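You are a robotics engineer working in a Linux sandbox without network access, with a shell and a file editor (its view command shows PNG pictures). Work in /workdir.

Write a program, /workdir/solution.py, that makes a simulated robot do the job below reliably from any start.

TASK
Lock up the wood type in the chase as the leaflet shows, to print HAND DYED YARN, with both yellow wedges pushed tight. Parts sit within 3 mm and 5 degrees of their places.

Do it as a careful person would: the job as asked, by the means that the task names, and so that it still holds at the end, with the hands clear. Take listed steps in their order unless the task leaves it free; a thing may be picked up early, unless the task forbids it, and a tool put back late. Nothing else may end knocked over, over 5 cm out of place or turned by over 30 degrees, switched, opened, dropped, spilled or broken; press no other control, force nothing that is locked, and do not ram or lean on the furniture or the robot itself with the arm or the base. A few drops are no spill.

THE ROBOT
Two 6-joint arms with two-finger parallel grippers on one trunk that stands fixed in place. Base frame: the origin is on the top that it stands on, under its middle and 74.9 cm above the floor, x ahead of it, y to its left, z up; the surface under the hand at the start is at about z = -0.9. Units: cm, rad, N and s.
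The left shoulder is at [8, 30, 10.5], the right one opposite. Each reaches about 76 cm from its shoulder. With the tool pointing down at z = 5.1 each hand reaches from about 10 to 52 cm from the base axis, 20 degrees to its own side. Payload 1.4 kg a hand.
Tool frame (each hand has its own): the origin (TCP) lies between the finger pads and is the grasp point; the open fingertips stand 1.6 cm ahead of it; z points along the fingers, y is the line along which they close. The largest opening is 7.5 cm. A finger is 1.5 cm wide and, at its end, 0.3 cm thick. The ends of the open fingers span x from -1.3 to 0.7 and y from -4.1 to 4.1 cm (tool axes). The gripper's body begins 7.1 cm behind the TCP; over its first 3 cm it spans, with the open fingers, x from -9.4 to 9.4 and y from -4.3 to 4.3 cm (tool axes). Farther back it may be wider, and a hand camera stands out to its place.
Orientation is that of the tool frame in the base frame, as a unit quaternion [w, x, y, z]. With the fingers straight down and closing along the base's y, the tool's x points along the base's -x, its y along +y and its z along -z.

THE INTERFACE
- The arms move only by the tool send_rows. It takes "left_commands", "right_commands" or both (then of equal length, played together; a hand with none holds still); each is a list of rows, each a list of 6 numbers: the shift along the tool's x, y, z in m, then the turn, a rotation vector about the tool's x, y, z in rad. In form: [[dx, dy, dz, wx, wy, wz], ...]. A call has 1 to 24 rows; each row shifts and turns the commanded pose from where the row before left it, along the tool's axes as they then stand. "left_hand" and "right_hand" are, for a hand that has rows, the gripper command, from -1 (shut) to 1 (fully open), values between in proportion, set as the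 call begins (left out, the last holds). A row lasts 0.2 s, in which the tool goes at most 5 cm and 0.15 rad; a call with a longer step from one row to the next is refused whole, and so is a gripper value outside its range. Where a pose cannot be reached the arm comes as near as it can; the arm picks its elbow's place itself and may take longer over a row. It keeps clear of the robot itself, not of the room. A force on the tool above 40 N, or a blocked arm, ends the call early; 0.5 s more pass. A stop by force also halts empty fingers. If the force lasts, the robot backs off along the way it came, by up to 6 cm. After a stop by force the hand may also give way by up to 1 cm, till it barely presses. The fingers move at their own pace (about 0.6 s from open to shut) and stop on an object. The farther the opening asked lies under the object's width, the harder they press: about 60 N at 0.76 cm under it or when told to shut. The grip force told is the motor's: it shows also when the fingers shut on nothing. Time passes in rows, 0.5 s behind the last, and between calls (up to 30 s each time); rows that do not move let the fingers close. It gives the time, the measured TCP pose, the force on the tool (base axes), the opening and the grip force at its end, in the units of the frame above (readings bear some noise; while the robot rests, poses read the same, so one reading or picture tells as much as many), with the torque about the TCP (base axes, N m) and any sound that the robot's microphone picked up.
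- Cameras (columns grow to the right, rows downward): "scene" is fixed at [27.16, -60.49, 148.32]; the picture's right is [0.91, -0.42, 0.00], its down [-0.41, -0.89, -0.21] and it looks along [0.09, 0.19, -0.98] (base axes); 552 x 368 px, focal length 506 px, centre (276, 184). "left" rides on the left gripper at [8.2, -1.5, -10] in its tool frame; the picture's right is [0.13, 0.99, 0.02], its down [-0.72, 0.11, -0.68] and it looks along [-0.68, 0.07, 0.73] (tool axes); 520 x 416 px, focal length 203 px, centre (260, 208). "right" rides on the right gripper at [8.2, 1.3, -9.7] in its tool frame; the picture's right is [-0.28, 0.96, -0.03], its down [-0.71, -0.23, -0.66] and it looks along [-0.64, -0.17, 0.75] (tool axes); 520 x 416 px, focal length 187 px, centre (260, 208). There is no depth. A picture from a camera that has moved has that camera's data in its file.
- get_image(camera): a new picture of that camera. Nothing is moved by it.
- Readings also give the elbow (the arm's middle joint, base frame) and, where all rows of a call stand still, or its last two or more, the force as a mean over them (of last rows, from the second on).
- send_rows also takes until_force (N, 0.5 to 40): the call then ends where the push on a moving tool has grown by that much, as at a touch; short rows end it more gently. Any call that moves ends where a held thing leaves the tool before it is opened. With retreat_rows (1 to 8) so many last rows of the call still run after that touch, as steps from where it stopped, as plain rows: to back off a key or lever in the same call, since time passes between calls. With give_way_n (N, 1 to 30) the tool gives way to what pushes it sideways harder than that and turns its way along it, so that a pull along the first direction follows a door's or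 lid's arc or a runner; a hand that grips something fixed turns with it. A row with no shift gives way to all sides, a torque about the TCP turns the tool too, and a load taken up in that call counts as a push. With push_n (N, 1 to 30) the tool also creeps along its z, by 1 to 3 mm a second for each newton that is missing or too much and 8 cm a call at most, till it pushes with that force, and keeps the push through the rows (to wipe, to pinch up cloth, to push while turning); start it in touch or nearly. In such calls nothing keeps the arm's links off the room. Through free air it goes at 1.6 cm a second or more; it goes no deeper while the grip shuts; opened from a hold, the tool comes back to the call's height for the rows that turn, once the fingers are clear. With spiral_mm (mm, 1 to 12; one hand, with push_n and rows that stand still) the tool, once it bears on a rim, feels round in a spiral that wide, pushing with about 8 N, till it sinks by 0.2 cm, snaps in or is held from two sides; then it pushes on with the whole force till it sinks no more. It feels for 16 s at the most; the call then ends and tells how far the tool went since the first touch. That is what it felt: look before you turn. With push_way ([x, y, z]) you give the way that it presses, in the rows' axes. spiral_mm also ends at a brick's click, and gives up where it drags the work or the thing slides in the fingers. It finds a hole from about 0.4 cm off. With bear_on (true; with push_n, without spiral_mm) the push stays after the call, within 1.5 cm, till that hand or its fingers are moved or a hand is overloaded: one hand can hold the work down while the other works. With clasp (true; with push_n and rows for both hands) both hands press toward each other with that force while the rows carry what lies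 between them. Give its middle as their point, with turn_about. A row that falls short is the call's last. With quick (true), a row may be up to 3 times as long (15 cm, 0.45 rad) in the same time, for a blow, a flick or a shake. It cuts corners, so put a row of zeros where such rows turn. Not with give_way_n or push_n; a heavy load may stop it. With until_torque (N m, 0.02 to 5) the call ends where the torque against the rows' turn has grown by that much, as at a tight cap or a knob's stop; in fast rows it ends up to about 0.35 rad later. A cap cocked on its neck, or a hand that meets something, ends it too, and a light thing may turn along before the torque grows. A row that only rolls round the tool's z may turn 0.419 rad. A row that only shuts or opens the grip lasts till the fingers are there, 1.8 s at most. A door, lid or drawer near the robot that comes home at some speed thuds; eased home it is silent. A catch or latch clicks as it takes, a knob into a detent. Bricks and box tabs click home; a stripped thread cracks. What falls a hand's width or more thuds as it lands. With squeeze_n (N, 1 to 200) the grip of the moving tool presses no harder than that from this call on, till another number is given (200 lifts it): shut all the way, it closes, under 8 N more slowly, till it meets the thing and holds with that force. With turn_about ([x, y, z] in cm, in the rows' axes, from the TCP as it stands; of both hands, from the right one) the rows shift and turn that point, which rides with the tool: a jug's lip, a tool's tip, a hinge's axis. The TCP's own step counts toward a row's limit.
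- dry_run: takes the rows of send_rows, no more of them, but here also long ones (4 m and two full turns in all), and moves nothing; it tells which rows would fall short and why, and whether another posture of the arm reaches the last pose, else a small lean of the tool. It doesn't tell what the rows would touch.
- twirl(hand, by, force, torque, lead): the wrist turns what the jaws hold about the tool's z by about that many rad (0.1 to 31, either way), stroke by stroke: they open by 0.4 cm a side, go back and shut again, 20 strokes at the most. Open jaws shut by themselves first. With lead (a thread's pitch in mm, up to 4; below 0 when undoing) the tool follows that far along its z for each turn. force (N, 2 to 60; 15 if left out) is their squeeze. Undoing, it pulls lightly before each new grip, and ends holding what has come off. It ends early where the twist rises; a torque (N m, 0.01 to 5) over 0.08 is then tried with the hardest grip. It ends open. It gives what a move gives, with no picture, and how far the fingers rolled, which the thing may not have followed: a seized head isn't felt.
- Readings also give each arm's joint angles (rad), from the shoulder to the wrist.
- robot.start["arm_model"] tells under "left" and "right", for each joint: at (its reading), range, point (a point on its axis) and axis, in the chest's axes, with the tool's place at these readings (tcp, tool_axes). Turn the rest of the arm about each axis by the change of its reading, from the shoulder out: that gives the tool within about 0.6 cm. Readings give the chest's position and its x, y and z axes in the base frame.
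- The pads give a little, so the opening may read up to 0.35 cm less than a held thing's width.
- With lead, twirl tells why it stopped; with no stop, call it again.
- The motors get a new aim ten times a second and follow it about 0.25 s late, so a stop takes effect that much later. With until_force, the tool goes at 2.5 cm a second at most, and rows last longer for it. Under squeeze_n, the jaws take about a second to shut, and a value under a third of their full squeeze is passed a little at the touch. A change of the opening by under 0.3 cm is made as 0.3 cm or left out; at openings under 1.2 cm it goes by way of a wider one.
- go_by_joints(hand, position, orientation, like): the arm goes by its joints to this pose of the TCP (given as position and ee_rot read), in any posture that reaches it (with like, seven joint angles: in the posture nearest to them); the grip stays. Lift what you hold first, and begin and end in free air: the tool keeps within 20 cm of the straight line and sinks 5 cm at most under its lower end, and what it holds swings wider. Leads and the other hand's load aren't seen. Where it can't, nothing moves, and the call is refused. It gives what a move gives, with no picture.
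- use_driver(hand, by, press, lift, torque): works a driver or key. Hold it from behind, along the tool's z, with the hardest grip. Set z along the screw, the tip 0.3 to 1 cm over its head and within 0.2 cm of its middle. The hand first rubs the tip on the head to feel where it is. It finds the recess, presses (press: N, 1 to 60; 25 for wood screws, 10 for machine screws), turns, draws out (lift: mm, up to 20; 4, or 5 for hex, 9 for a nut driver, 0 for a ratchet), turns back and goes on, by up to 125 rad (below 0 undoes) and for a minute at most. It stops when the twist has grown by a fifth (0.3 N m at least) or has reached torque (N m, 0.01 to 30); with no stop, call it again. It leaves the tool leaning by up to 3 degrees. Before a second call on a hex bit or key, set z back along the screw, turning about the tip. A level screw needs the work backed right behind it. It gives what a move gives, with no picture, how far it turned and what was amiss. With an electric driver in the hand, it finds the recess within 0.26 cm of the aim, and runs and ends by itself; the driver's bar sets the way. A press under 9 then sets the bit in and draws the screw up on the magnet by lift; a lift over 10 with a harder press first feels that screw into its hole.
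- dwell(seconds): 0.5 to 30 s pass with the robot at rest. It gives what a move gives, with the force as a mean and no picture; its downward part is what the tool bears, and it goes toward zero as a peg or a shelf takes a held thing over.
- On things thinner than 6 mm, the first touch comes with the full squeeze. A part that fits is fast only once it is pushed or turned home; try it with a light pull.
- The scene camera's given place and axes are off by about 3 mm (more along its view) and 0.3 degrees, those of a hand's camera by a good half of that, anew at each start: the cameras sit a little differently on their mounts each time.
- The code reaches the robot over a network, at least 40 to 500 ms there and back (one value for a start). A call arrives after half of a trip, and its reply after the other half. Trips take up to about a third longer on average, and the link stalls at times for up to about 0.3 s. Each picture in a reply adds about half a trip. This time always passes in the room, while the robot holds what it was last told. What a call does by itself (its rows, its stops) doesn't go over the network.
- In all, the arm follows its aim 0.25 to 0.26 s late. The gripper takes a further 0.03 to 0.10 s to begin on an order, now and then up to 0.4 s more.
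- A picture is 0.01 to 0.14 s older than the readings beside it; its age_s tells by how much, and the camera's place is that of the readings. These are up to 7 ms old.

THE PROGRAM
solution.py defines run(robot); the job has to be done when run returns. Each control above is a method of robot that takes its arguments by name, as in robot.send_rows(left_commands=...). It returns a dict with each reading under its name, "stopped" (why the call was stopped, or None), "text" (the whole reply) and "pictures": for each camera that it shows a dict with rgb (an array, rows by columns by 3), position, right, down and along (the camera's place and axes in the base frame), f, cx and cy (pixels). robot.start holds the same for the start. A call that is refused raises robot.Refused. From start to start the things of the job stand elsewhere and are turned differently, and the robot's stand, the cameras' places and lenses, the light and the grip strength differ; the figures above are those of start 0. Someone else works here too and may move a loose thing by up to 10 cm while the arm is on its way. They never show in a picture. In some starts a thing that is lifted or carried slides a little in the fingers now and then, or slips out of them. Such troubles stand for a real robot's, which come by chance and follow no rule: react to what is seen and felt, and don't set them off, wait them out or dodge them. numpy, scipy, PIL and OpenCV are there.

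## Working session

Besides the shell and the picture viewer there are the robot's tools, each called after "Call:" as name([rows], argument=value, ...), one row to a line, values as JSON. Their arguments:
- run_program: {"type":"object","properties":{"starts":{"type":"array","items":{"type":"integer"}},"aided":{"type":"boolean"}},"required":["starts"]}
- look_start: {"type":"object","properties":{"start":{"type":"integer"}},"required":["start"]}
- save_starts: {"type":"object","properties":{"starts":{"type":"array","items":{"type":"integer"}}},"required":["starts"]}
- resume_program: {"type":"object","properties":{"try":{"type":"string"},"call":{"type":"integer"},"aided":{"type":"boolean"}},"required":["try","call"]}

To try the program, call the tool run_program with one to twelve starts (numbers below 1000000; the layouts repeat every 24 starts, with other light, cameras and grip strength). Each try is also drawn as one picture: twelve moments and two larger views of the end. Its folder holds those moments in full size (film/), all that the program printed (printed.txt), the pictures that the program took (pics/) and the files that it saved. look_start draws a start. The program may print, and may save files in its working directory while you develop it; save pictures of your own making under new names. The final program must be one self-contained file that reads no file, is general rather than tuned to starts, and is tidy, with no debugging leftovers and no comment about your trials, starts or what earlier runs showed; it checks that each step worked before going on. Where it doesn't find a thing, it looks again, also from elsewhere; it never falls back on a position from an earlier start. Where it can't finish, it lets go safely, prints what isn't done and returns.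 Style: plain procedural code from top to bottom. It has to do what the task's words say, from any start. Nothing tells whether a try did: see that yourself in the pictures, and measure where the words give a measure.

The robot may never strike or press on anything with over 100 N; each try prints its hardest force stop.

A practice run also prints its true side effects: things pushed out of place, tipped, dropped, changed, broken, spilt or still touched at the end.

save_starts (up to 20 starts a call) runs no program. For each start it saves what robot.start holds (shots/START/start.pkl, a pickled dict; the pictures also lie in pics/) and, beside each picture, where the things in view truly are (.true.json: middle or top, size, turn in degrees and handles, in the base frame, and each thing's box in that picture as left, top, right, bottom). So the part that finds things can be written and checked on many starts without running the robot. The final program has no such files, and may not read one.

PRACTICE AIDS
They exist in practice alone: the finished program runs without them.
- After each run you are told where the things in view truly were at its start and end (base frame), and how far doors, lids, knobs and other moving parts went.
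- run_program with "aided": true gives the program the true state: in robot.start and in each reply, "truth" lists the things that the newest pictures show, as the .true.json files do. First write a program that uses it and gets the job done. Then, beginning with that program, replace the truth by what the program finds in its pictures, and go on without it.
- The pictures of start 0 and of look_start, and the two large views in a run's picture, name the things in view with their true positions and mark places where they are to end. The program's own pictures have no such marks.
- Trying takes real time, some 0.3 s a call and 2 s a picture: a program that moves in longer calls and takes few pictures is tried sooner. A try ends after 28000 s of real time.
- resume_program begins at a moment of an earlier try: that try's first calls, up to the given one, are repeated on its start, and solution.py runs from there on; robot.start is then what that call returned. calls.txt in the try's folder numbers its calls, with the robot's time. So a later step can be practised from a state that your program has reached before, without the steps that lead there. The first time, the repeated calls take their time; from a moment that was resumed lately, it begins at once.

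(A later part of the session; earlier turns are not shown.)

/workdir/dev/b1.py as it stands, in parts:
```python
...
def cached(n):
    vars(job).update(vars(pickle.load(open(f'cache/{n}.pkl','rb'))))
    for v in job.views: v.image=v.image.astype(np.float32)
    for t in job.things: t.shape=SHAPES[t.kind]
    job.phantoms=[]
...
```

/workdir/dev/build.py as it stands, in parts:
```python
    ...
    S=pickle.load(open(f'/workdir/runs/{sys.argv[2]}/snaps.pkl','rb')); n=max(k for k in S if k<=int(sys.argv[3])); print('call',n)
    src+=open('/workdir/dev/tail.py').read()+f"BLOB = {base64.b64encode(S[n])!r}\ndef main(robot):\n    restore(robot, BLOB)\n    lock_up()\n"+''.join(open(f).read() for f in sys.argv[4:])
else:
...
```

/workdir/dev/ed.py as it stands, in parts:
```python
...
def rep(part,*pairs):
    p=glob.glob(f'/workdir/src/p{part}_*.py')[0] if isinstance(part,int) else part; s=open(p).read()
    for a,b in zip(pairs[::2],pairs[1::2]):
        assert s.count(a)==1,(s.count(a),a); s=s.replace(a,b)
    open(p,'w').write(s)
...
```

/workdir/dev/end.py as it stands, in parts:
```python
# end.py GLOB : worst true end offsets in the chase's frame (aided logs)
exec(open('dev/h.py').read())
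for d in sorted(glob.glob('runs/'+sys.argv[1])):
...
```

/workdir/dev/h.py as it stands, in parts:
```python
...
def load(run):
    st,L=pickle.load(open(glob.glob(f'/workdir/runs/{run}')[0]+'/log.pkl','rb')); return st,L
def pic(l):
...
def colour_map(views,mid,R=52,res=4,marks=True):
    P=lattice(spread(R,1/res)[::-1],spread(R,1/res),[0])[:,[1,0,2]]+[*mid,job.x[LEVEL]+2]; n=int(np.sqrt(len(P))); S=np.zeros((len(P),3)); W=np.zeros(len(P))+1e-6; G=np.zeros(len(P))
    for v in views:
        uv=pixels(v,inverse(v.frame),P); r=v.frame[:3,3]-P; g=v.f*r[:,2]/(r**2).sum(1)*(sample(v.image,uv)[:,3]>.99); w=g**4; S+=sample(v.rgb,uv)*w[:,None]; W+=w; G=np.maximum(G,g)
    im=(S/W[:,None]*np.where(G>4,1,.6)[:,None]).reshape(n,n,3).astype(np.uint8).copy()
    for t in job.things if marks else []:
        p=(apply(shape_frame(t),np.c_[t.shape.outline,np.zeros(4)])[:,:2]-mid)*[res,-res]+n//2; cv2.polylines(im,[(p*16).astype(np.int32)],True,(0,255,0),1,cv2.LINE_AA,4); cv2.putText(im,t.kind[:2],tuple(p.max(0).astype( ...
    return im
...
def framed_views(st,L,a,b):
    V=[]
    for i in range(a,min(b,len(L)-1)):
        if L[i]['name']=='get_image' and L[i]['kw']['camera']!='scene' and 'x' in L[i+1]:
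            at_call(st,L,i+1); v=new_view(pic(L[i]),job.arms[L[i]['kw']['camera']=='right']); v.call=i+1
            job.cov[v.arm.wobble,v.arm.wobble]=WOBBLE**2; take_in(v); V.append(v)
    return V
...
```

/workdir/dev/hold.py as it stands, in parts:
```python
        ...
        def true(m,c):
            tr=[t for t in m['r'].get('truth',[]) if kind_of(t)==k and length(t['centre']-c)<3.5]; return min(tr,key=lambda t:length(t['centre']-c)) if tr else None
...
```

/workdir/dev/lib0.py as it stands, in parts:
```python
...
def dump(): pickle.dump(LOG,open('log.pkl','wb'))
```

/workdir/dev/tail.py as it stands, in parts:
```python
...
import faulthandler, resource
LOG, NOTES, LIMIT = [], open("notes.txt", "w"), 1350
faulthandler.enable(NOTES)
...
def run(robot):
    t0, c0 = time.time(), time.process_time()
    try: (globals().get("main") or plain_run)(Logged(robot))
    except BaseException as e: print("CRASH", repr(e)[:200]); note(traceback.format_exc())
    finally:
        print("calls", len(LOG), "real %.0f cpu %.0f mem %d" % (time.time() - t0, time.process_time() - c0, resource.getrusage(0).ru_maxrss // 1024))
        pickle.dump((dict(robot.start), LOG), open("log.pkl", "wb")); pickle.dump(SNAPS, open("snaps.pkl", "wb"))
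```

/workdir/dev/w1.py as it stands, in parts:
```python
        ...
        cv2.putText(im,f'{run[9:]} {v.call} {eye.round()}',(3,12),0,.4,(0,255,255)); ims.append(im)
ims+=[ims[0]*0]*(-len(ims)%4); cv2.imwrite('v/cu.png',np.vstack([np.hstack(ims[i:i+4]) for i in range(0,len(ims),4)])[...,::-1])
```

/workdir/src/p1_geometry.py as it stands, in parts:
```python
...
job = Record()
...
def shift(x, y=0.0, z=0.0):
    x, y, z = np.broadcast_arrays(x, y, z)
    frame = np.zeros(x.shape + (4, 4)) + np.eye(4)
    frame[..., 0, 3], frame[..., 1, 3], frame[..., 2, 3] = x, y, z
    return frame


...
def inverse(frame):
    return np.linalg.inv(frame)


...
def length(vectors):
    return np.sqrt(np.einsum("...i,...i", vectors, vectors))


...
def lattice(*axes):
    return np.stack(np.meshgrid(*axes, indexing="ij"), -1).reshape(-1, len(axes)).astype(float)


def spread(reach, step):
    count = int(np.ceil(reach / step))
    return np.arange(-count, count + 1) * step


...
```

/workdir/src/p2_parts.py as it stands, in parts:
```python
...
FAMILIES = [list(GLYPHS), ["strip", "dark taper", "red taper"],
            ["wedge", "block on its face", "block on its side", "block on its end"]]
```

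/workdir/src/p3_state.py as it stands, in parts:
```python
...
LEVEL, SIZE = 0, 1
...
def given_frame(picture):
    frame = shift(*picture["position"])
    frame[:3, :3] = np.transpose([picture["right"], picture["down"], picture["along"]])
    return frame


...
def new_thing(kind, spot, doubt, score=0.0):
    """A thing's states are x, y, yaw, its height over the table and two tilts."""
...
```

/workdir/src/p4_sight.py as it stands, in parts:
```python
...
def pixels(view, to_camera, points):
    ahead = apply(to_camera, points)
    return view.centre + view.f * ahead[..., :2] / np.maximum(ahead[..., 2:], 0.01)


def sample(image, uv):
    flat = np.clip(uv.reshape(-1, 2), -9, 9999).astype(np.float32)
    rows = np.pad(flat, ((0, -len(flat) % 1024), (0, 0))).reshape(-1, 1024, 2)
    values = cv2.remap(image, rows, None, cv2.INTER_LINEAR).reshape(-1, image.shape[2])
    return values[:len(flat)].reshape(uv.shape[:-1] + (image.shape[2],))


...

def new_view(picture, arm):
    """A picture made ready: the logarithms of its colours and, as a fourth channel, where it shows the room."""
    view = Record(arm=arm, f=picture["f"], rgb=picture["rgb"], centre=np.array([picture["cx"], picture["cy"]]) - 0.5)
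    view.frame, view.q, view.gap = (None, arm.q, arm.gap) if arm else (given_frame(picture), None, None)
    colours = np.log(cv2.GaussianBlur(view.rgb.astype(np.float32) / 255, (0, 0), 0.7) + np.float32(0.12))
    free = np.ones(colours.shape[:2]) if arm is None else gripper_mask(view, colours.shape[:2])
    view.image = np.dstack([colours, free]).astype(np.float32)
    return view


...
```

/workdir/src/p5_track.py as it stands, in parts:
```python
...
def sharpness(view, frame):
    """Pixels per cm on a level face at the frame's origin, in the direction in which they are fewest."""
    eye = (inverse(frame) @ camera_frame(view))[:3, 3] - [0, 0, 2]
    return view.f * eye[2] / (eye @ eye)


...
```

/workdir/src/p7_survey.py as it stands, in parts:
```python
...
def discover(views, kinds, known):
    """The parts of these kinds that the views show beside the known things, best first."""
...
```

View /workdir/v/cm.png

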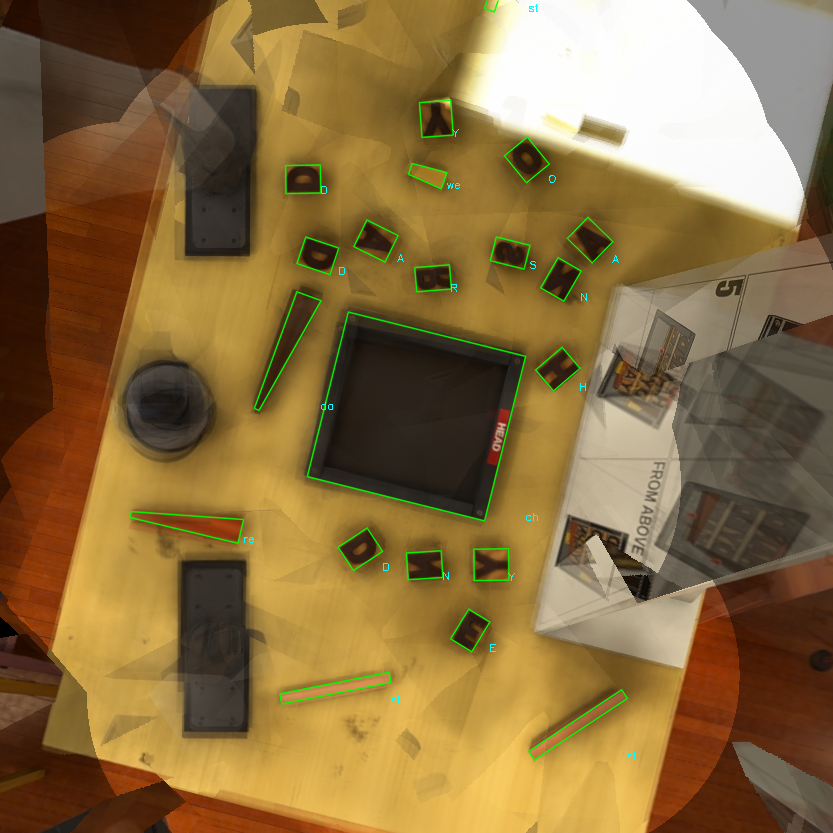

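```bash
cd /workdir && cat > dev/at.py <<'E'
# at.py RUN a b x y [n] : raw crops round a table point from the sharpest views between calls a and b
exec(open('dev/h.py').read())
st,L=load(sys.argv[1]); V=framed_views(st,L,int(sys.argv[2]),int(sys.argv[3])); fr=shift(float(sys.argv[4]),float(sys.argv[5]),job.x[LEVEL]); ims=[]; W=float(os.environ.get('W',16))
V=[v for v in V if sample(v.image,pixels(v,inverse(v.frame)@fr,lattice([-1,1],[-1,1],[1])))[:,3].min()>.9]
for v in sorted(V,key=lambda v:-sharpness(v,fr))[:int(sys.argv[6]) if len(sys.argv)>6 else 8]:
    u=pixels(v,inverse(v.frame)@fr,np.array([[0,0,1.]]))[0]; r=int(W*v.f/length(v.frame[:3,3]-fr[:3,3]))
    im=cv2.resize(cv2.getRectSubPix(v.rgb,(r,r),tuple(map(float,u))),(280,280),interpolation=cv2.INTER_CUBIC)[::-1,::-1].copy(); cv2.putText(im,f'{v.call} {(v.frame-fr)[:3,3].round()}',(3,12),0,.4,(0,0,255)); ims.append(im)
ims+=[ims[0]*0]*(-len(ims)%4); cv2.imwrite('v/cu.png',np.vstack([np.hstack(ims[i:i+4]) for i in range(0,len(ims),4)])[...,::-1])
E
python dev/at.py 020_start16 0 126 50 35
```

```text
(no output)
```

View /workdir/v/cu.png

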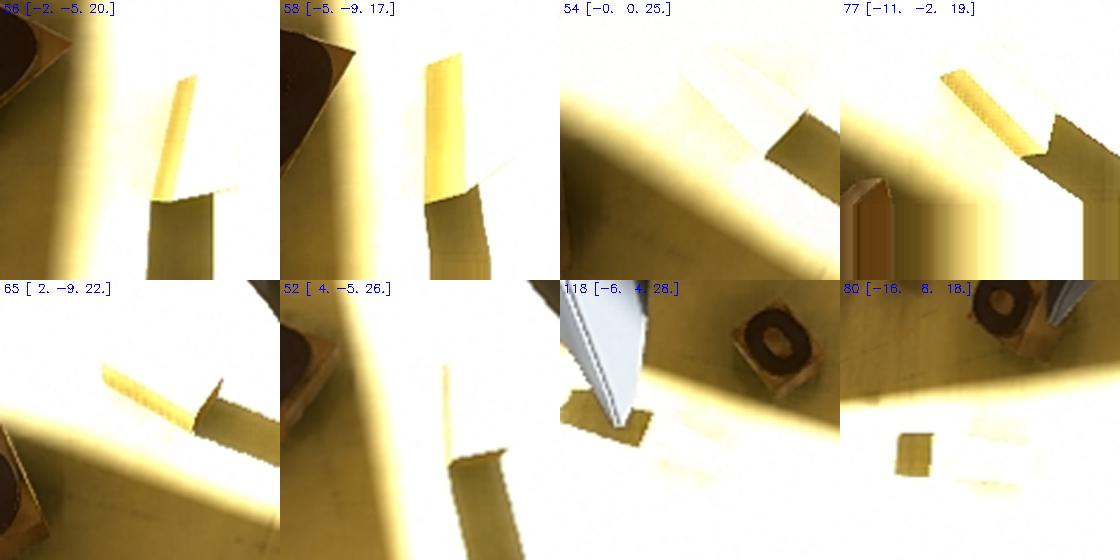

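```bash
cd /workdir && python -c "
import cv2,numpy as np
im=cv2.imread('v/cu.png').astype(np.float32)/255
o=-np.log(1.02-im); o=(o-o.min())/(o.max()-o.min()); cv2.imwrite('v/cu2.png',(o*255).astype(np.uint8))
"
cat > dev/y2.py <<'E'
exec(open('dev/h.py').read())
# share of saturated pixels in the scene picture near the work
out=[]
for s in range(60):
    st=pickle.load(open(f'shots/{s}/start.pkl','rb')); p=st['pictures']['scene']; T=json.load(open(f'shots/{s}/pics/000_scene.true.json'))['things']
    c=np.mean([t['centre'] for t in T],0); v=Record(f=p['f'],centre=np.array([p['cx'],p['cy']])); P=lattice(spread(40,1),spread(40,1),[0]); P=P[length(P)<40]+[*c[:2],0]
    rgb=sample(p['rgb'],pixels(v,inverse(given_frame(p)),P)); out.append(f"{s}:{100*(rgb[:,1]>245).mean():.0f}/{100*(rgb[:,2]>240).mean():.0f}")
print(' '.join(out))
E
python dev/y2.py
```

```text
0:0/0 1:10/7 2:0/0 3:3/2 4:8/7 5:14/3 6:1/3 7:11/10 8:11/10 9:0/1 10:3/3 11:1/0 12:2/2 13:0/0 14:0/0 15:1/2 16:0/0 17:10/10 18:11/9 19:0/0 20:5/9 21:1/1 22:9/8 23:0/0 24:1/1 25:13/13 26:4/3 27:1/1 28:0/0 29:0/0 30:0/0 31:0/0 32:0/0 33:2/4 34:5/4 35:9/9 36:0/0 37:0/0 38:0/0 39:7/2 40:0/1 41:7/5 42:0/0 43:10/8 44:0/0 45:1/1 46:0/4 47:11/2 48:0/0 49:0/4 50:2/2 51:0/0 52:4/3 53:8/1 54:0/0 55:11/1 56:1/0 57:3/3 58:0/0 59:4/7
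```

View /workdir/v/cu2.png

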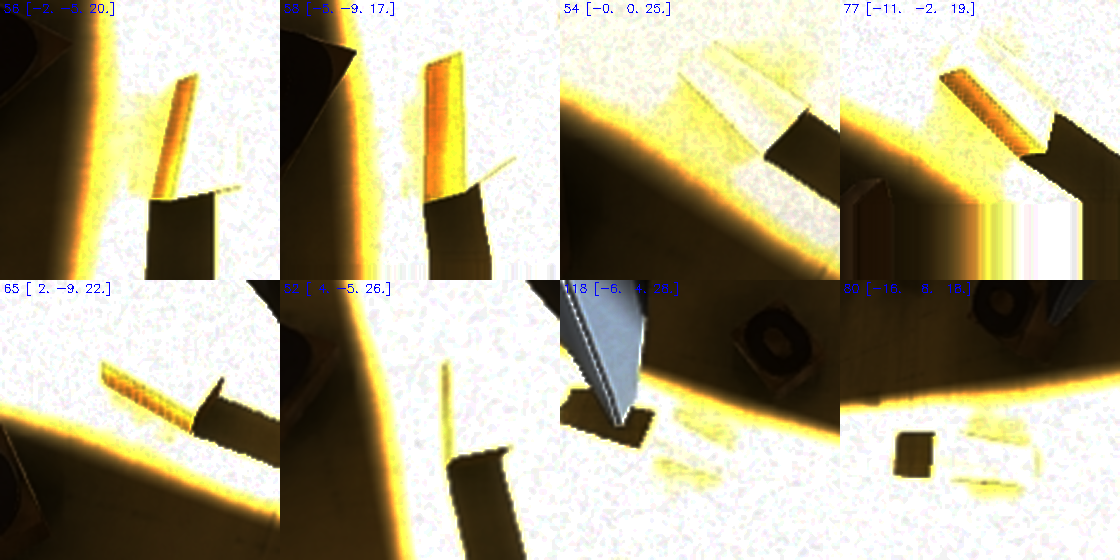

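```bash
cd /workdir && cat dev/s3.py dev/b1.py dev/b1.sh dev/b2.py dev/ed.py; ls cache
```

```text
# caches the survey's 20 views with their frames
exec(open('dev/h.py').read())
note=park=lambda *a:0; look_closely=lambda *a:None
def take_stock(v): raise StopIteration
for run in sys.argv[1:]:
    st,L=load(run); L=L[:140]
    begin(Record(start=st,get_image=lambda camera:dict(pictures=dict(scene=pic([l for l in L if l['kw'].get('camera')=='scene'][0])))))
    def sweep(*a):
        job.views=[]
        for v in logged_views(L): take_in(v); job.views.append(v); yield v
    try: survey()
    except StopIteration: pass
    job.T=truths(L); job.scenes=[st['pictures']['scene'],pic([l for l in L if l['kw'].get('camera')=='scene'][0])]; job.robot=None; job.postures=None
    N=[nearest(job.T,t.kind,job.x[t.slot[:3]]) for t in job.things]; job.off=np.median([n[1] for n in N if length(n[1][:2])<2],0)*[1,1,0]
    for v in job.views: v.image=v.image.astype(np.float16)
    pickle.dump(job,open(f'cache/{run[9:]}.pkl','wb')); print(run,job.off,N[-1],flush=True)
# b1.py FAMILY N... : scores of the finds against the truth
exec(open('dev/h.py').read()); exec(os.environ.get('X',''))
def cached(n):
    vars(job).update(vars(pickle.load(open(f'cache/{n}.pkl','rb'))))
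    for v in job.views: v.image=v.image.astype(np.float32)
    for t in job.things: t.shape=SHAPES[t.kind]
    job.phantoms=[]
if __name__=='__main__':
  for n in sys.argv[2:]:
    cached(n); print(n.ljust(2),end=':'); t0=time.time()
    for f in map(int,sys.argv[1]):
        job.things=[t for t in job.things if t is job.chase or f and t.score>.5]
        F=discover(job.views,FAMILIES[f],job.things); out=[]
        for x in F[:[19,6,4][f]]:
            k,e=nearest(job.T,x.kind,x.spot-job.off); d=length(e*[1,1,.1]); tag='' if k==x.kind and d<.7 else '?' if length(e[:2])>2.5 else f'!{k[:2]}{d:.1f}'
            if f or tag or x.score<.6: out.append(f'{x.kind[:2]}{x.score*100:.0f}{tag}')
        print('',*out,end=' |')
    print(flush=True)
python dev/b1.py $1 0 1 2 3 4 6 7 8 9 10 11 12 >/tmp/o1 2>&1 & python dev/b1.py $1 14 17 20 28 29 33 38 43 44 46 47 >/tmp/o2 2>&1; wait; cat /tmp/o1 /tmp/o2
__name__='x'; exec(open('dev/b1.py').read())
cached(sys.argv[1]); kind=sys.argv[2]; job.things=[job.chase]; sh=SHAPES[kind]
tm=tint_misfit
def tint_misfit(k,c,a):
    if P: print('  tint',np.r_[c[0], -np.diff(c), (c - a) @ [[1, 1], [0, 0], [0, -1]]],'%.2f'%tm(k,c,a))
    return tm(k,c,a)
for sp in [np.array([*s[:2],np.radians(s[2])])-job.off for s in eval(sys.argv[3])] if len(sys.argv)>3 else [s for k,s in job.T if k==kind]:
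    fr=shift(0,0,job.x[LEVEL])@at_spot(sp+job.off)@scaled(job.x[SIZE]); F=close_ups(job.views,fr,sh); print(sp,len(F))
    if not F: continue
    S=spots_around(sh,0,1,.08); tot=sum(f.weight*np.multiply(*match_scores(f,sh,S)) for f in F); b=S[tot.argmax()]
    for f in F: print('  w%.1f'%f.weight,f.eye.round(),*[np.round(x,2) for x in best_match(f,sh,b[None])],match_scores(f,sh,b+lattice([0],spread(1.6,.4),[0]))[0].round(1))
    P=1; print('  ',b,evidence(F,kind,b).score); P=0; x=identify(F,next(k for k in FAMILIES if kind in k)); print('  ',x.kind,x.score)
import glob
def rep(part,*pairs):
    p=glob.glob(f'/workdir/src/p{part}_*.py')[0] if isinstance(part,int) else part; s=open(p).read()
    for a,b in zip(pairs[::2],pairs[1::2]):
        assert s.count(a)==1,(s.count(a),a); s=s.replace(a,b)
    open(p,'w').write(s)
def fun(part,name,text):
    import re
    p=glob.glob(f'/workdir/src/p{part}_*.py')[0]; s=open(p).read()
    m=re.search(rf'^def {name}\(.*?(?=^\n\n\S|\Z)',s,re.S|re.M); assert m,name
    open(p,'w').write(s[:m.start()]+text.lstrip('\n')+s[m.end():] if text else s[:m.start()-2]+s[m.end():])
0.pkl
1.pkl
10.pkl
11.pkl
12.pkl
14.pkl
17.pkl
2.pkl
20.pkl
28.pkl
29.pkl
3.pkl
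33.pkl
38.pkl
4.pkl
43.pkl
44.pkl
46.pkl
47.pkl
6.pkl
7.pkl
8.pkl
9.pkl
```

```bash
cd /workdir && python - <<'E'
exec(open('dev/ed.py').read())
rep(4,'''def new_view(picture, arm):''','''def log_colours(rgb):
    """The logarithms of a picture's colours, with what is nearly burnt out by the sun drawn apart."""
    colours = cv2.GaussianBlur(rgb.astype(np.float32) / 255, (0, 0), 0.7)
    return np.log(colours + 0.12) + BOOST * np.exp((colours.min(2, keepdims=True) - 1) / 0.06)


BOOST = 0.6


def new_view(picture, arm):''','''    colours = np.log(cv2.GaussianBlur(view.rgb.astype(np.float32) / 255, (0, 0), 0.7) + np.float32(0.12))
''','''    colours = log_colours(view.rgb)
''')
rep('dev/b1.py','v.image=v.image.astype(np.float32)','v.image=np.dstack([log_colours(v.rgb),v.image[...,3]]).astype(np.float32)')
rep('dev/tail.py','''LOG, NOTES, LIMIT = [], open("notes.txt", "w"), 1350''','''class Log(list):
    f = open("log.pkl", "wb")
    def append(s, entry):
        pickle.dump(entry, s.f); s.f.flush()
        if s: s[-1] = None
        list.append(s, entry)
LOG, NOTES, LIMIT = Log(), open("notes.txt", "w"), 1450''',
'''    try: (globals()''','''    pickle.dump(dict(robot.start), Log.f)
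    try: (globals()''','''pickle.dump((dict(robot.start), LOG), open("log.pkl", "wb")); ''','')
rep('dev/h.py','''    st,L=pickle.load(open(glob.glob(f'/workdir/runs/{run}')[0]+'/log.pkl','rb')); return st,L''','''    f=open(glob.glob(f'/workdir/runs/{run}')[0]+'/log.pkl','rb'); st=pickle.load(f); L=[]
    if isinstance(st,tuple): return st
    while f.peek(1): L.append(pickle.load(f))
    return st,L''')
E
python dev/s3.py 020_start16 020_start13 & python dev/s3.py 020_start15; wait
cat > dev/b1.sh <<'E'
python dev/b1.py $1 0 1 2 3 4 6 7 8 9 10 11 12 13 >/tmp/o1 2>&1 & python dev/b1.py $1 14 15 16 17 20 28 29 33 38 43 44 46 47 >/tmp/o2 2>&1; wait; cat /tmp/o1 /tmp/o2
E
time sh dev/b1.sh 12; X='BOOST=0' python dev/b1.py 12 16 4 12 9
```

```text
020_start16 [ 0.85 -0.12 -0.  ] ('chase', array([ 0.85, -0.12, -1.05]))
020_start15 [-0.6 -0.1 -0. ] ('chase', array([-0.6 , -0.1 , -0.75]))
020_start13 [ 1.34 -0.23  0.  ] ('chase', array([ 1.34, -0.23,  0.22]))
0 : re83 st81 st77 da71 re43? re39? | we82? we80? bl66? we47!Y10.3 |
1 : re67!re1.6 st64!st1.6 da55!da1.7 st53!st1.3 st49? st45? | we76!we1.3 we61!we1.6 we38!Y9.3 bl38!D1.4 |
2 : re76? da76 st59 st57 re39? re38? | we79? bl58? bl52? bl42!D17.9 |
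3 : re75? st74 st74 da67 da37? re35? | we79? we78? we49? we47? |
4 : da80 re72? st65 st64 st34? re30? | we76? we74? bl45? bl40!D0.2 |
6 : re80 st74 da73 st71 re47? re37? | we78 we72? bl40!D17.8 we39!Y8.8 |
7 : da78 re75 st72 st58 re37? re32? | we75 we74? bl48!Y18.0 bl43!Y17.8 |
8 : re85 da80 st67 st60 st27? re27? | we80? we76? bl66? bl53? |
9 : re78? da78 st70 st65 re38? re35? | bl41!D0.4 bl40? bl39!D0.1 bl37!D0.0 |
10: re80? da78 st74 st72 re42? re41? | we76? we73? bl40!Y17.9 bl37!N0.2 |
11: re78? st76 st74 da73!da0.8 st49? re42? | we79? we75? bl73? bl45!D17.9 |
12: da75!da1.1 st55 da42!st1.3 st41? re37? da37? | we81? we77? bl36? bl30? |
13: st81 re80? da79 st77 re38? re37? | we80? we78? we47? bl44? |
14: st73 re73? da70 st59 re37? re34? | we79? we77? bl51? we44!st2.5 |
15: re74!re1.3 st69!st1.3 st68!st1.5 da60!da1.4 re36? da33? | we70? we69? we44? we41? |
16: re79? da77 st63 st63 re45? st39? | we71? bl43? we35? we32!da2.2 |
17: re75? st73 da70 st64 da33? re33? | we79? we72? we46? bl45? |
20: re76? da67 st65 st46 st38? da36? | we67? we66? bl42? we39? |
28: da81 re78 st72 st56 re35? st35? | we76 we72? bl37? we30? |
29: re80 da80 st75 st69 da39? re37? | we77? we74? bl64? we47? |
33: re78? da77 st72 st70 st44? re33? | we80? we71? bl48? bl48? |
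38: re74? da70 st65 st58 re38? re35? | we75? we73? bl63? we47!Y10.2 |
43: re79? da78 st67 st63 re45? re39? | we69? we52? bl48? bl42? |
44: da76 st75 re74? st57 re40? re40? | we79? we78? bl62? we42? |
46: re82? da79 st73 st66 da39? re37? | we73? bl41? bl37? bl34!H0.2 |
47: re82 da76 st72 st67 re43? re40? | we80? we74? bl67? bl52!A18.0 |
16: re79? da77 st63 st63 re45? st41? | we71? bl41? we32? we32!da2.2 |
4 : da80 re72? st65 st64 st34? re31? | we76? we74? bl45? bl40!D0.2 |
12: da75!da1.1 st55 da42!st1.3 st41? re37? re34? | we81? we77? bl36? bl31? |
9 : re78? da78 st70 st65 re38? re35? | bl41!D0.4 bl40? bl39!D0.1 bl37!D0.0 |
real	3m12.834s
user	6m8.278s
sys	0m2.074s
```

```bash
cd /workdir && grep -h "fetch wedge" runs/018_start9/notes.txt runs/018_start9/printed.txt runs/020_start2/notes.txt 2>/dev/null | cut -c1-60; grep stock runs/020_start2/notes.txt | cut -c1-200; cat > dev/y3.py <<'E'
__name__='x'; exec(open('dev/b1.py').read()); ims=[]
for n in sys.argv[1:]:
    cached(n); job.things=[job.chase]; ims.append(colour_map(job.views,job.x[job.chase.slot[:2]],50,5,False))
    print(n,job.x[job.chase.slot[:2]])
cv2.imwrite('v/cm.png',np.hstack(ims)[...,::-1])
E
python dev/y3.py 9 46 12
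```

```text
721 fetch wedge [ 38.86 -30.67   0.28] right 1.29 at [0.   0
753 fetch wedge [29.94 -3.8   0.38] right 3.33 at [-0.09  0.
779 fetch wedge [ 45.08 -34.64  -1.77] right 2.21 at [-0.   
799 fetch wedge [29.87 -9.03 -0.49] left 1.69 at [0.   0.11 
868 fetch wedge [ 42.12 -15.19   0.23] right 2.50 at [0.   0
51 stock 20 ['wedge'] []
66 stock 26 ['wedge'] []
81 stock 32 ['wedge'] []
94 stock 38 [] []
9 [ 32.19 -17.28]
46 [ 23.1  -17.48]
12 [45.17 26.33]
```

View /workdir/v/cm.png

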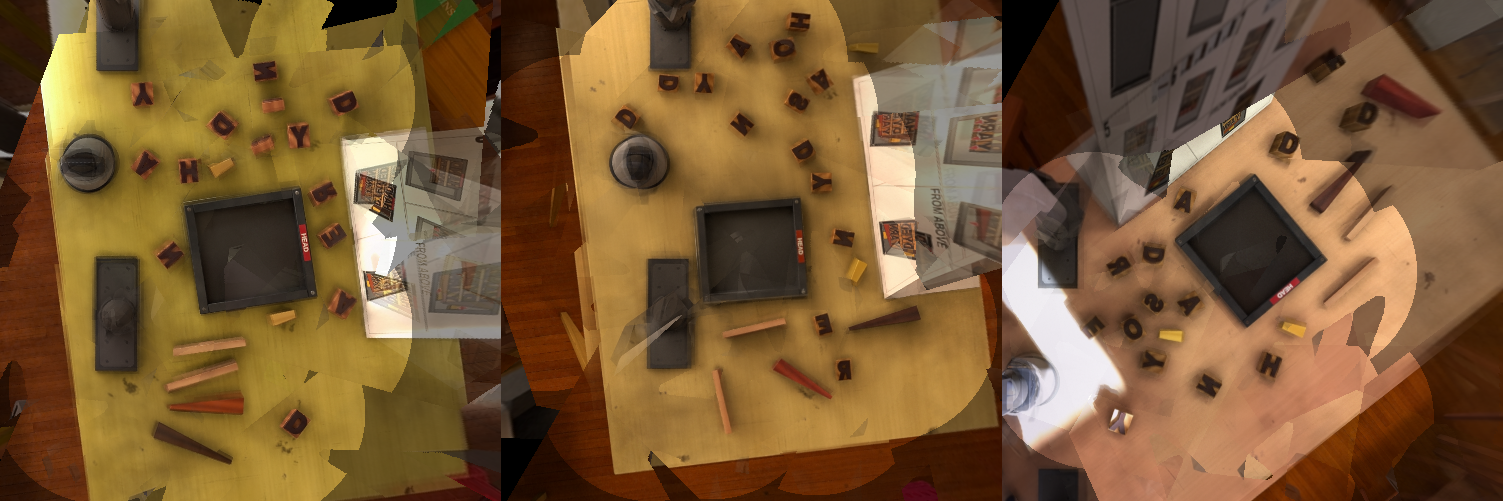

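```bash
cd /workdir && cat > dev/y4.py <<'E'
__name__='x'; exec(open('dev/b1.py').read())
tm=tint_misfit; last={}
def tint_misfit(k,c,a):
    last['t']=np.r_[c[0], -np.diff(c), (c - a) @ [[1, 1], [0, 0], [0, -1]]]; last['m']=tm(k,c,a); return 0
ev=evidence
def evidence(*a):
    r=ev(*a); r.t,r.m=last['t'],last['m']; return r
for n in sys.argv[1:]:
    cached(n); job.things=[t for t in job.things if t is job.chase or t.score>.5]
    for x in discover(job.views,FAMILIES[1],job.things)[:4]:
        if x.score>.5: new_thing(x.kind,x.spot,.3)
    for x in discover(job.views,FAMILIES[2],job.things):
        if x.score>.5: print(n,x.kind[:2]+x.kind[-4:],x.spot[:2].round(),'%.0f w%.1f -%.0f'%(x.score*100,x.weight,x.m*100),x.t)
E
(python dev/y4.py 0 1 2 3 4 6 7 8 9 10 11 12 13 >/tmp/o1 2>&1 & python dev/y4.py 14 15 16 17 20 28 29 33 38 43 44 46 47 >/tmp/o2 2>&1; wait); cat /tmp/o1 /tmp/o2 | grep -v "weedge.* [678][0-9] w... -0 " | tr -s ' '
```

```text
0 bl end [25. 4.] 66 w4.8 -0 [-0.56 0.25 0.43 0.02 0.37]
0 blface [ 16. -24.] 65 w3.4 -25 [-1.14 0.2 0.19 -0.64 0.1 ]
0 blface [ 32. -36.] 65 w3.5 -25 [-1.03 0.2 0.2 -0.67 0.11]
0 blface [ 30. -13.] 64 w3.3 -25 [-1.03 0.19 0.21 -0.58 0.12]
0 blface [44. -3.] 61 w3.8 -25 [-1.06 0.22 0.23 -0.52 0.16]
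0 blface [ 77. -26.] 61 w1.5 -25 [-0.8 0.23 0.3 -0.52 0.23]
0 blface [ 68. -18.] 59 w2.8 -25 [-1.02 0.2 0.19 -0.68 0.1 ]
0 blface [35. 1.] 59 w3.0 -25 [-0.91 0.21 0.28 -0.38 0.21]
0 blface [ 65. -51.] 59 w3.2 -25 [-0.96 0.22 0.24 -0.63 0.18]
0 blface [ 12. -15.] 56 w2.8 -25 [-1.19 0.17 0.15 -0.51 0.08]
0 blface [14. 2.] 55 w3.8 -25 [-0.27 0.09 0.07 0.08 0.07]
0 blface [ 21. -38.] 53 w2.8 -25 [-0.96 0.18 0.16 -0.54 0.06]
1 blface [ 68. -46.] 62 w2.9 -25 [-0.9 0.33 0.26 -0.6 -0.16]
1 blface [ 52. -23.] 58 w3.6 -20 [-0.67 0.3 0.26 -0.07 -0.1 ]
1 blface [ 23. -38.] 56 w3.1 -25 [-0.93 0.29 0.3 -0.15 -0.01]
2 blface [32. 32.] 67 w5.6 -25 [-1.01 0.32 0.11 -0.55 -0.06]
2 blface [19. 26.] 66 w2.7 -25 [-1.05 0.33 0.12 -0.55 -0.06]
2 blface [47. 10.] 62 w2.7 -25 [-1.07 0.3 0.1 -0.54 -0.08]
2 blface [44. -9.] 61 w5.1 -25 [-1.01 0.32 0.13 -0.52 -0.05]
2 blface [28. 38.] 60 w5.1 -25 [-1.01 0.32 0.13 -0.52 -0.01]
2 blface [52. 33.] 59 w4.7 -25 [-1. 0.35 0.14 -0.55 0. ]
2 blside [40. 26.] 58 w3.8 -0 [-0.38 0.42 0.34 0.16 0.25]
2 blface [ 1. -18.] 55 w4.2 -25 [-0.85 0.3 0.13 -0.26 0.05]
2 blface [25. 26.] 53 w3.1 -25 [-0.99 0.32 0.14 -0.45 -0.06]
2 blface [ 44. -34.] 52 w1.8 -0 [-0.04 0.16 0.86 0.15 0.5 ]
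3 blface [16. -6.] 71 w5.6 -25 [-1.1 0.34 0.2 -0.76 0.04]
3 blface [49. 33.] 71 w3.3 -25 [-1.16 0.28 0.2 -0.69 0.07]
3 blface [54. 27.] 67 w4.1 -25 [-1.21 0.29 0.18 -0.75 0.02]
3 blface [ 42. -17.] 64 w3.0 -25 [-1.02 0.3 0.22 -0.6 0.05]
3 blface [50. 17.] 59 w3.1 -25 [-0.92 0.35 0.29 -0.55 0.16]
3 blface [42. 29.] 58 w3.8 -25 [-1.09 0.3 0.22 -0.56 0.1 ]
3 blface [26. 19.] 58 w2.3 -25 [-1.11 0.29 0.18 -0.74 0.01]
3 blside [ 34. -20.] 54 w5.8 -25 [-1.11 0.29 0.18 -0.63 -0.02]
3 bl end [44. 23.] 50 w2.9 -25 [-1.11 0.28 0.15 -0.61 -0.02]
4 blface [ 40. -41.] 65 w3.2 -25 [-0.94 0.31 0.25 -0.62 -0.27]
4 blface [ 75. -27.] 58 w1.3 -25 [-0.93 0.31 0.28 -0.66 -0.26]
4 blface [23. 16.] 57 w2.4 -25 [-0.83 0.31 0.28 -0.59 -0.29]
4 blface [ 57. -43.] 55 w4.1 -25 [-0.9 0.28 0.28 -0.69 -0.27]
6 weedge [ 26. -40.] 73 w4.4 -2 [-0.41 0.3 0.91 -0.03 0.77]
6 blface [21. -9.] 65 w2.5 -25 [-1.07 0.24 0.22 -0.61 0.08]
6 blface [ 20. -19.] 63 w2.5 -25 [-1.11 0.22 0.2 -0.62 0.05]
6 blside [ 63. -33.] 59 w4.2 -25 [-1.25 0.28 0.22 -0.78 0.02]
6 blface [13. 6.] 58 w4.9 -25 [-1.31 0.24 0.21 -0.56 0.07]
6 blface [ 18. -29.] 58 w4.9 -25 [-1.25 0.23 0.18 -0.71 0.03]
6 blface [23. 9.] 57 w1.4 -25 [-1.12 0.26 0.24 -0.6 0.13]
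6 blface [ 2. -16.] 51 w3.3 -25 [-0.94 0.24 0.22 -0.34 0.11]
7 blface [ 34. -46.] 66 w5.7 -25 [-1.17 0.24 0.22 -0.64 0.08]
7 blface [ 25. -38.] 66 w2.8 -25 [-1.18 0.25 0.23 -0.65 0.1 ]
7 blface [23. 13.] 62 w3.8 -25 [-1.35 0.22 0.23 -0.61 0.06]
7 blface [34. 1.] 59 w3.2 -25 [-0.94 0.25 0.28 -0.42 0.11]
7 blface [ 22. -21.] 58 w2.6 -25 [-1.22 0.23 0.23 -0.52 0.08]
7 blside [ 1. -15.] 56 w2.7 -8 [-0.81 0.31 0.39 -0.25 0.28]
7 blface [18. 3.] 54 w5.2 -15 [-0.91 0.27 0.3 -0.25 0.16]
7 blface [16. -5.] 52 w4.1 -21 [-0.81 0.26 0.31 -0.43 0.15]
7 blface [26. 2.] 51 w3.9 -19 [-0.91 0.26 0.29 -0.28 0.13]
8 blface [ 23. -66.] 70 w2.6 -25 [-1.1 0.26 0.24 -0.9 0.05]
8 blside [42. -7.] 66 w3.2 -0 [-0.55 0.3 0.51 -0.06 0.35]
8 blface [ 21. -14.] 66 w2.7 -25 [-1.09 0.23 0.19 -0.83 -0.03]
8 blface [ 22. -41.] 65 w2.7 -25 [-1.08 0.25 0.22 -0.79 0.01]
8 blface [ 44. -45.] 64 w2.8 -25 [-1.06 0.23 0.23 -0.73 -0.01]
8 blface [ 50. -23.] 64 w4.6 -25 [-1.09 0.18 0.18 -0.57 -0.08]
8 bl end [12. -3.] 63 w3.2 -25 [-1.38 0.22 0.18 -0.89 -0.05]
8 bl end [ 49. -55.] 58 w5.0 -25 [-1.03 0.22 0.2 -0.78 -0.05]
8 blside [38. 3.] 53 w1.3 -25 [-1.12 0.26 0.26 -0.65 0.06]
9 blface [ 41. -52.] 66 w2.6 -25 [-1.05 0.33 0.16 -0.67 -0.4 ]
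9 blface [27. 8.] 64 w2.7 -25 [-1. 0.36 0.15 -0.68 -0.39]
9 blface [51. 12.] 62 w2.4 -25 [-1.04 0.37 0.15 -0.58 -0.36]
9 blface [ 16. -18.] 60 w3.2 -25 [-0.99 0.33 0.17 -0.45 -0.29]
9 blface [35. 19.] 57 w4.0 -25 [-1.05 0.32 0.14 -0.54 -0.37]
9 blface [ 48. -14.] 57 w3.7 -25 [-0.82 0.33 0.23 -0.26 -0.29]
9 blface [10. 14.] 55 w3.6 -25 [-0.76 0.35 0.21 -0.33 -0.27]
10 weedge [ 30. -43.] 79 w4.8 -3 [-0.02 0.4 0.72 0.19 0.62]
10 weedge [ 72. -43.] 74 w1.0 -1 [0.01 0.37 0.71 0.24 0.58]
10 blface [ 73. -33.] 62 w2.4 -25 [-0.93 0.3 0.22 -0.73 0.02]
10 blface [39. -1.] 61 w2.7 -25 [-0.82 0.25 0.2 -0.56 -0.06]
10 blface [21. 14.] 59 w2.5 -25 [-0.81 0.29 0.23 -0.54 -0. ]
10 blface [34. 17.] 56 w3.1 -25 [-0.77 0.29 0.26 -0.5 0.05]
11 weedge [ 40. -50.] 80 w2.8 -4 [-0.25 0.24 0.99 -0.06 0.62]
11 blface [34. 16.] 73 w3.3 -0 [-0.32 0.36 0.71 0. 0.47]
11 blface [45. 6.] 70 w3.8 -25 [-1.03 0.3 0.36 -0.66 0.05]
11 blface [54. 16.] 70 w2.2 -25 [-1.02 0.31 0.38 -0.73 0.08]
11 blface [20. 10.] 69 w1.5 -25 [-0.94 0.27 0.32 -0.66 -0. ]
11 blface [29. 1.] 69 w4.4 -25 [-0.96 0.29 0.34 -0.7 0.03]
11 blface [ 21. -43.] 66 w4.2 -25 [-0.9 0.31 0.4 -0.64 0.12]
11 blface [ 13. -19.] 65 w2.9 -25 [-0.98 0.31 0.41 -0.61 0.12]
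11 blface [38. -2.] 65 w4.3 -25 [-1.04 0.29 0.33 -0.64 0.02]
11 blface [18. 19.] 58 w2.3 -24 [-0.84 0.32 0.48 -0.46 0.2 ]
11 blface [ 7. 10.] 58 w3.0 -25 [-1.01 0.29 0.32 -0.73 0.03]
11 blface [36. 8.] 58 w2.6 -25 [-0.96 0.29 0.34 -0.68 0.03]
11 blface [19. 2.] 56 w4.4 -25 [-0.86 0.31 0.38 -0.61 0.08]
12 blface [36. -1.] 54 w3.8 -25 [-1.04 0.24 0.17 -0.83 -0.15]
12 blface [33. 16.] 54 w4.2 -25 [-0.98 0.27 0.23 -0.67 -0.06]
12 weedge [11. -6.] 54 w2.6 -25 [-0.01 0.14 0.18 0.06 -0.04]
13 blface [57. -0.] 66 w3.1 -25 [-1.02 0.31 0.16 -0.76 0.02]
13 blface [39. 3.] 66 w3.0 -25 [-0.96 0.25 0.14 -0.7 -0.04]
13 blface [ 26. -24.] 66 w2.7 -25 [-1.03 0.29 0.15 -0.75 0.01]
13 blface [ 42. -20.] 63 w4.4 -25 [-1.07 0.29 0.14 -0.83 -0.02]
13 blface [ 8. -16.] 62 w3.3 -25 [-0.95 0.25 0.14 -0.41 0.06]
13 blface [ 18. -34.] 62 w4.7 -25 [-1.15 0.25 0.13 -0.84 -0.05]
13 blface [ 44. -72.] 61 w5.0 -25 [-0.91 0.31 0.19 -0.79 0.07]
13 blside [ 62. -62.] 56 w2.9 -25 [-0.91 0.3 0.16 -0.76 0.01]
13 blface [ 20. -13.] 56 w2.8 -25 [-1. 0.28 0.16 -0.68 -0.02]
13 blface [ 50. -16.] 55 w3.8 -25 [-0.79 0.31 0.23 -0.52 0.1 ]
13 weedge [ 45. -61.] 51 w2.5 -10 [-0.44 0.37 0.37 0.06 0.3 ]
14 blface [ 39. -12.] 65 w4.4 -25 [-1.13 0.14 0.11 -0.73 -0.07]
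14 blface [ 21. -13.] 63 w2.9 -25 [-1.21 0.19 0.15 -0.83 -0.01]
14 blface [52. -6.] 60 w4.6 -25 [-1.17 0.18 0.14 -0.73 -0.03]
14 blface [14. 1.] 60 w5.4 -25 [-1.27 0.17 0.15 -0.66 -0.01]
14 blface [50. 27.] 59 w3.9 -25 [-1.12 0.17 0.14 -0.52 -0.03]
14 blface [39. 24.] 52 w3.7 -25 [-1.07 0.18 0.17 -0.43 0. ]
14 blface [19. 16.] 52 w3.0 -25 [-1.08 0.17 0.2 -0.49 0.03]
14 blside [22. 4.] 51 w4.5 -0 [-0.61 0.23 0.37 -0.08 0.27]
15 blface [12. 4.] 63 w4.1 -25 [-1.08 0.23 0.15 -0.4 -0.21]
15 blface [45. 12.] 56 w4.0 -25 [-1.61 0.2 0.09 -0.56 -0.19]
15 blface [21. 5.] 52 w5.4 -25 [-1.08 0.25 0.18 -0.4 -0.16]
16 blface [18. 29.] 57 w3.6 -25 [-1.03 0.29 0.25 -0.69 -0.29]
16 blface [ 39. -28.] 57 w1.8 -25 [-0.98 0.28 0.32 -0.7 -0.26]
16 blface [54. 21.] 56 w4.6 -25 [-1.07 0.29 0.33 -0.57 -0.18]
16 blface [20. 19.] 55 w3.3 -25 [-1.16 0.28 0.25 -0.69 -0.28]
17 blface [ 67. -29.] 66 w4.4 -25 [-0.9 0.3 0.25 -0.68 0. ]
17 blface [ 20. -30.] 66 w2.7 -25 [-0.95 0.29 0.24 -0.7 -0.01]
17 blface [ 68. -62.] 61 w2.0 -25 [-0.89 0.32 0.28 -0.66 0.08]
17 blface [ 19. -11.] 61 w3.6 -25 [-0.92 0.29 0.24 -0.55 -0. ]
17 blface [ 57. -38.] 61 w3.3 -25 [-0.91 0.3 0.25 -0.61 0.01]
17 blface [23. -1.] 58 w2.9 -25 [-0.84 0.31 0.27 -0.56 0.07]
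17 blside [ 34. -13.] 57 w3.2 -25 [-0.93 0.29 0.22 -0.67 -0.02]
17 weedge [43. -6.] 55 w2.6 -23 [-0.51 0.32 0.45 -0.24 0.09]
17 blface [ 12. -16.] 53 w3.7 -25 [-0.94 0.28 0.24 -0.58 -0. ]
17 blface [38. -2.] 52 w2.5 -25 [-0.93 0.3 0.22 -0.75 -0.02]
20 blface [43. -4.] 60 w2.3 -25 [-0.73 0.36 0.19 -0.49 -0.13]
20 blface [ 27. -45.] 57 w5.5 -25 [-0.74 0.38 0.18 -0.67 -0.12]
20 blface [ 74. -49.] 56 w2.9 -25 [-0.75 0.38 0.19 -0.74 -0.11]
20 blface [40. 11.] 55 w1.4 -25 [-0.84 0.38 0.18 -0.64 -0.1 ]
20 blface [ 36. -10.] 51 w4.9 -25 [-0.77 0.37 0.18 -0.43 -0.11]
20 blside [14. -8.] 50 w3.5 -25 [-0.75 0.34 0.16 -0.67 -0.21]
28 blface [13. -1.] 54 w3.0 -25 [-1.25 0.18 0.22 -0.72 -0.3 ]
28 blface [ 57. -43.] 53 w3.8 -25 [-1.07 0.18 0.27 -0.74 -0.28]
28 blface [23. 16.] 51 w2.7 -25 [-1.35 0.16 0.19 -0.78 -0.34]
29 blface [ 65. -29.] 68 w3.6 -25 [-1.08 0.27 0.27 -0.81 -0.06]
29 blface [ 23. -12.] 68 w6.5 -25 [-1.01 0.27 0.3 -0.8 -0.01]
29 bl end [ -2. -11.] 67 w2.6 -25 [-0.71 0.24 0.28 -0.71 0.2 ]
29 blface [ 64. -36.] 66 w5.0 -25 [-1.03 0.29 0.32 -0.75 0.02]
29 blside [23. 5.] 64 w4.3 -0 [-0.56 0.34 0.58 -0.14 0.35]
29 blface [ 66. -55.] 64 w2.5 -25 [-1.07 0.29 0.32 -0.81 0.04]
29 blface [ 26. -37.] 63 w4.6 -25 [-1.18 0.27 0.25 -0.87 -0.06]
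29 blface [ 9. -9.] 63 w4.3 -25 [-0.92 0.27 0.28 -0.81 -0. ]
29 blface [30. 1.] 59 w5.2 -25 [-1.16 0.27 0.25 -0.7 -0.06]
29 blface [47. -3.] 59 w4.2 -25 [-1.06 0.28 0.29 -0.49 0.06]
29 blface [37. 11.] 56 w4.1 -25 [-1.15 0.29 0.27 -0.76 -0.02]
33 blface [ 41. -52.] 65 w3.9 -25 [-0.91 0.36 0.19 -0.96 -0.04]
33 blface [51. 12.] 58 w2.6 -25 [-1.04 0.34 0.17 -0.89 -0.1 ]
33 weedge [34. 4.] 53 w5.9 -17 [-0.23 0.42 0.5 -0.18 0.29]
38 blface [ 21. -12.] 67 w3.9 -25 [-1.02 0.26 0.26 -0.55 0.02]
38 blface [ 39. -12.] 65 w4.7 -25 [-0.96 0.26 0.27 -0.48 0.03]
38 blface [52. -6.] 63 w3.3 -25 [-1. 0.27 0.25 -0.58 0.02]
38 blside [22. 4.] 63 w5.0 -0 [-0.36 0.31 0.56 0.15 0.37]
38 blface [14. 1.] 62 w4.1 -25 [-1.03 0.25 0.25 -0.47 0. ]
38 blface [50. 27.] 59 w2.3 -25 [-0.92 0.25 0.28 -0.39 0.04]
38 blface [39. 24.] 57 w3.1 -25 [-0.87 0.25 0.3 -0.34 0.05]
38 blface [75. 26.] 53 w0.7 -25 [-0.85 0.28 0.36 -0.45 0.13]
38 blface [15. 9.] 52 w4.4 -25 [-1.07 0.26 0.27 -0.43 0.02]
38 weedge [ 46. -11.] 51 w4.2 -25 [-0.65 0.29 0.43 -0.22 0.12]
43 weedge [40. 22.] 60 w5.0 -8 [-0.02 -0.01 0.52 0.1 -0.04]
43 blface [ 47. -28.] 58 w2.8 -25 [-1. 0.19 0.28 -0.7 -0.17]
43 blface [21. 11.] 52 w4.8 -25 [-0.7 0.19 0.32 -0.55 -0.08]
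44 blface [ 27. -45.] 66 w4.0 -25 [-1.05 0.24 0.3 -0.84 -0.11]
44 blface [43. -4.] 64 w3.0 -25 [-1.03 0.23 0.29 -0.78 -0.13]
44 blface [ 36. -10.] 63 w4.2 -25 [-1.08 0.24 0.3 -0.72 -0.1 ]
44 blface [ 74. -48.] 62 w2.0 -25 [-1.13 0.27 0.33 -0.97 -0.08]
44 bl end [31. -0.] 62 w3.0 -0 [-0.42 0.33 0.74 -0.18 0.36]
44 blface [ 59. -21.] 59 w3.6 -25 [-1.11 0.23 0.31 -0.62 -0.03]
44 blface [ 53. -14.] 59 w3.3 -25 [-1.09 0.22 0.29 -0.63 -0.14]
44 blface [ 45. -60.] 58 w2.0 -25 [-0.89 0.29 0.46 -0.73 0.11]
44 blface [22. -2.] 56 w3.5 -25 [-0.95 0.25 0.33 -0.8 -0.07]
44 bl end [ 63. -29.] 55 w2.3 -25 [-1. 0.25 0.39 -0.52 -0.05]
44 blside [15. -8.] 55 w4.4 -25 [-1.04 0.22 0.26 -0.87 -0.17]
46 blface [33. 28.] 59 w1.6 -25 [-1.04 0.37 0.33 -0.62 -0.07]
46 blface [34. 2.] 58 w3.0 -25 [-1.07 0.32 0.27 -0.63 -0.19]
46 blface [ 42. -15.] 58 w3.7 -25 [-1.01 0.31 0.28 -0.65 -0.21]
46 blface [21. 23.] 58 w2.0 -25 [-1.05 0.36 0.29 -0.65 -0.12]
46 blface [21. 8.] 58 w4.1 -25 [-1.06 0.35 0.28 -0.77 -0.16]
46 bl end [ 41. -42.] 58 w3.2 -25 [-1.07 0.34 0.28 -0.67 -0.19]
46 blface [ 7. 16.] 57 w2.2 -25 [-0.96 0.35 0.29 -0.44 0.02]
46 blface [-2. 9.] 56 w1.9 -25 [-0.94 0.33 0.26 -0.63 -0.14]
46 blface [ 37. -32.] 55 w3.5 -25 [-0.94 0.34 0.32 -0.6 -0.14]
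46 blface [29. 23.] 50 w2.0 -25 [-1.11 0.36 0.28 -0.55 -0.12]
47 bl end [40. 29.] 67 w3.6 -0 [0.04 0.44 0.54 0.18 0.41]
47 blface [19. 17.] 67 w3.8 -25 [-0.7 0.36 0.22 -0.55 0.09]
47 bl end [51. 22.] 64 w1.6 -25 [-0.76 0.37 0.2 -0.52 0.06]
47 blface [14. 36.] 63 w1.7 -10 [-0.64 0.38 0.24 -0.29 0.11]
47 blface [42. 15.] 62 w2.0 -19 [-0.68 0.39 0.26 -0.49 0.16]
47 blface [44. -7.] 62 w3.1 -25 [-0.72 0.36 0.22 -0.46 0.11]
47 blface [11. 4.] 62 w2.7 -25 [-0.65 0.38 0.22 -0.48 0.1 ]
47 blface [ 43. -19.] 56 w1.4 -25 [-0.67 0.39 0.24 -0.56 0.1 ]
47 blface [28. 28.] 55 w3.2 -25 [-0.73 0.38 0.22 -0.54 0.1 ]
47 bl end [ 48. -32.] 52 w2.0 -25 [-0.74 0.32 0.21 -0.48 0.09]
```

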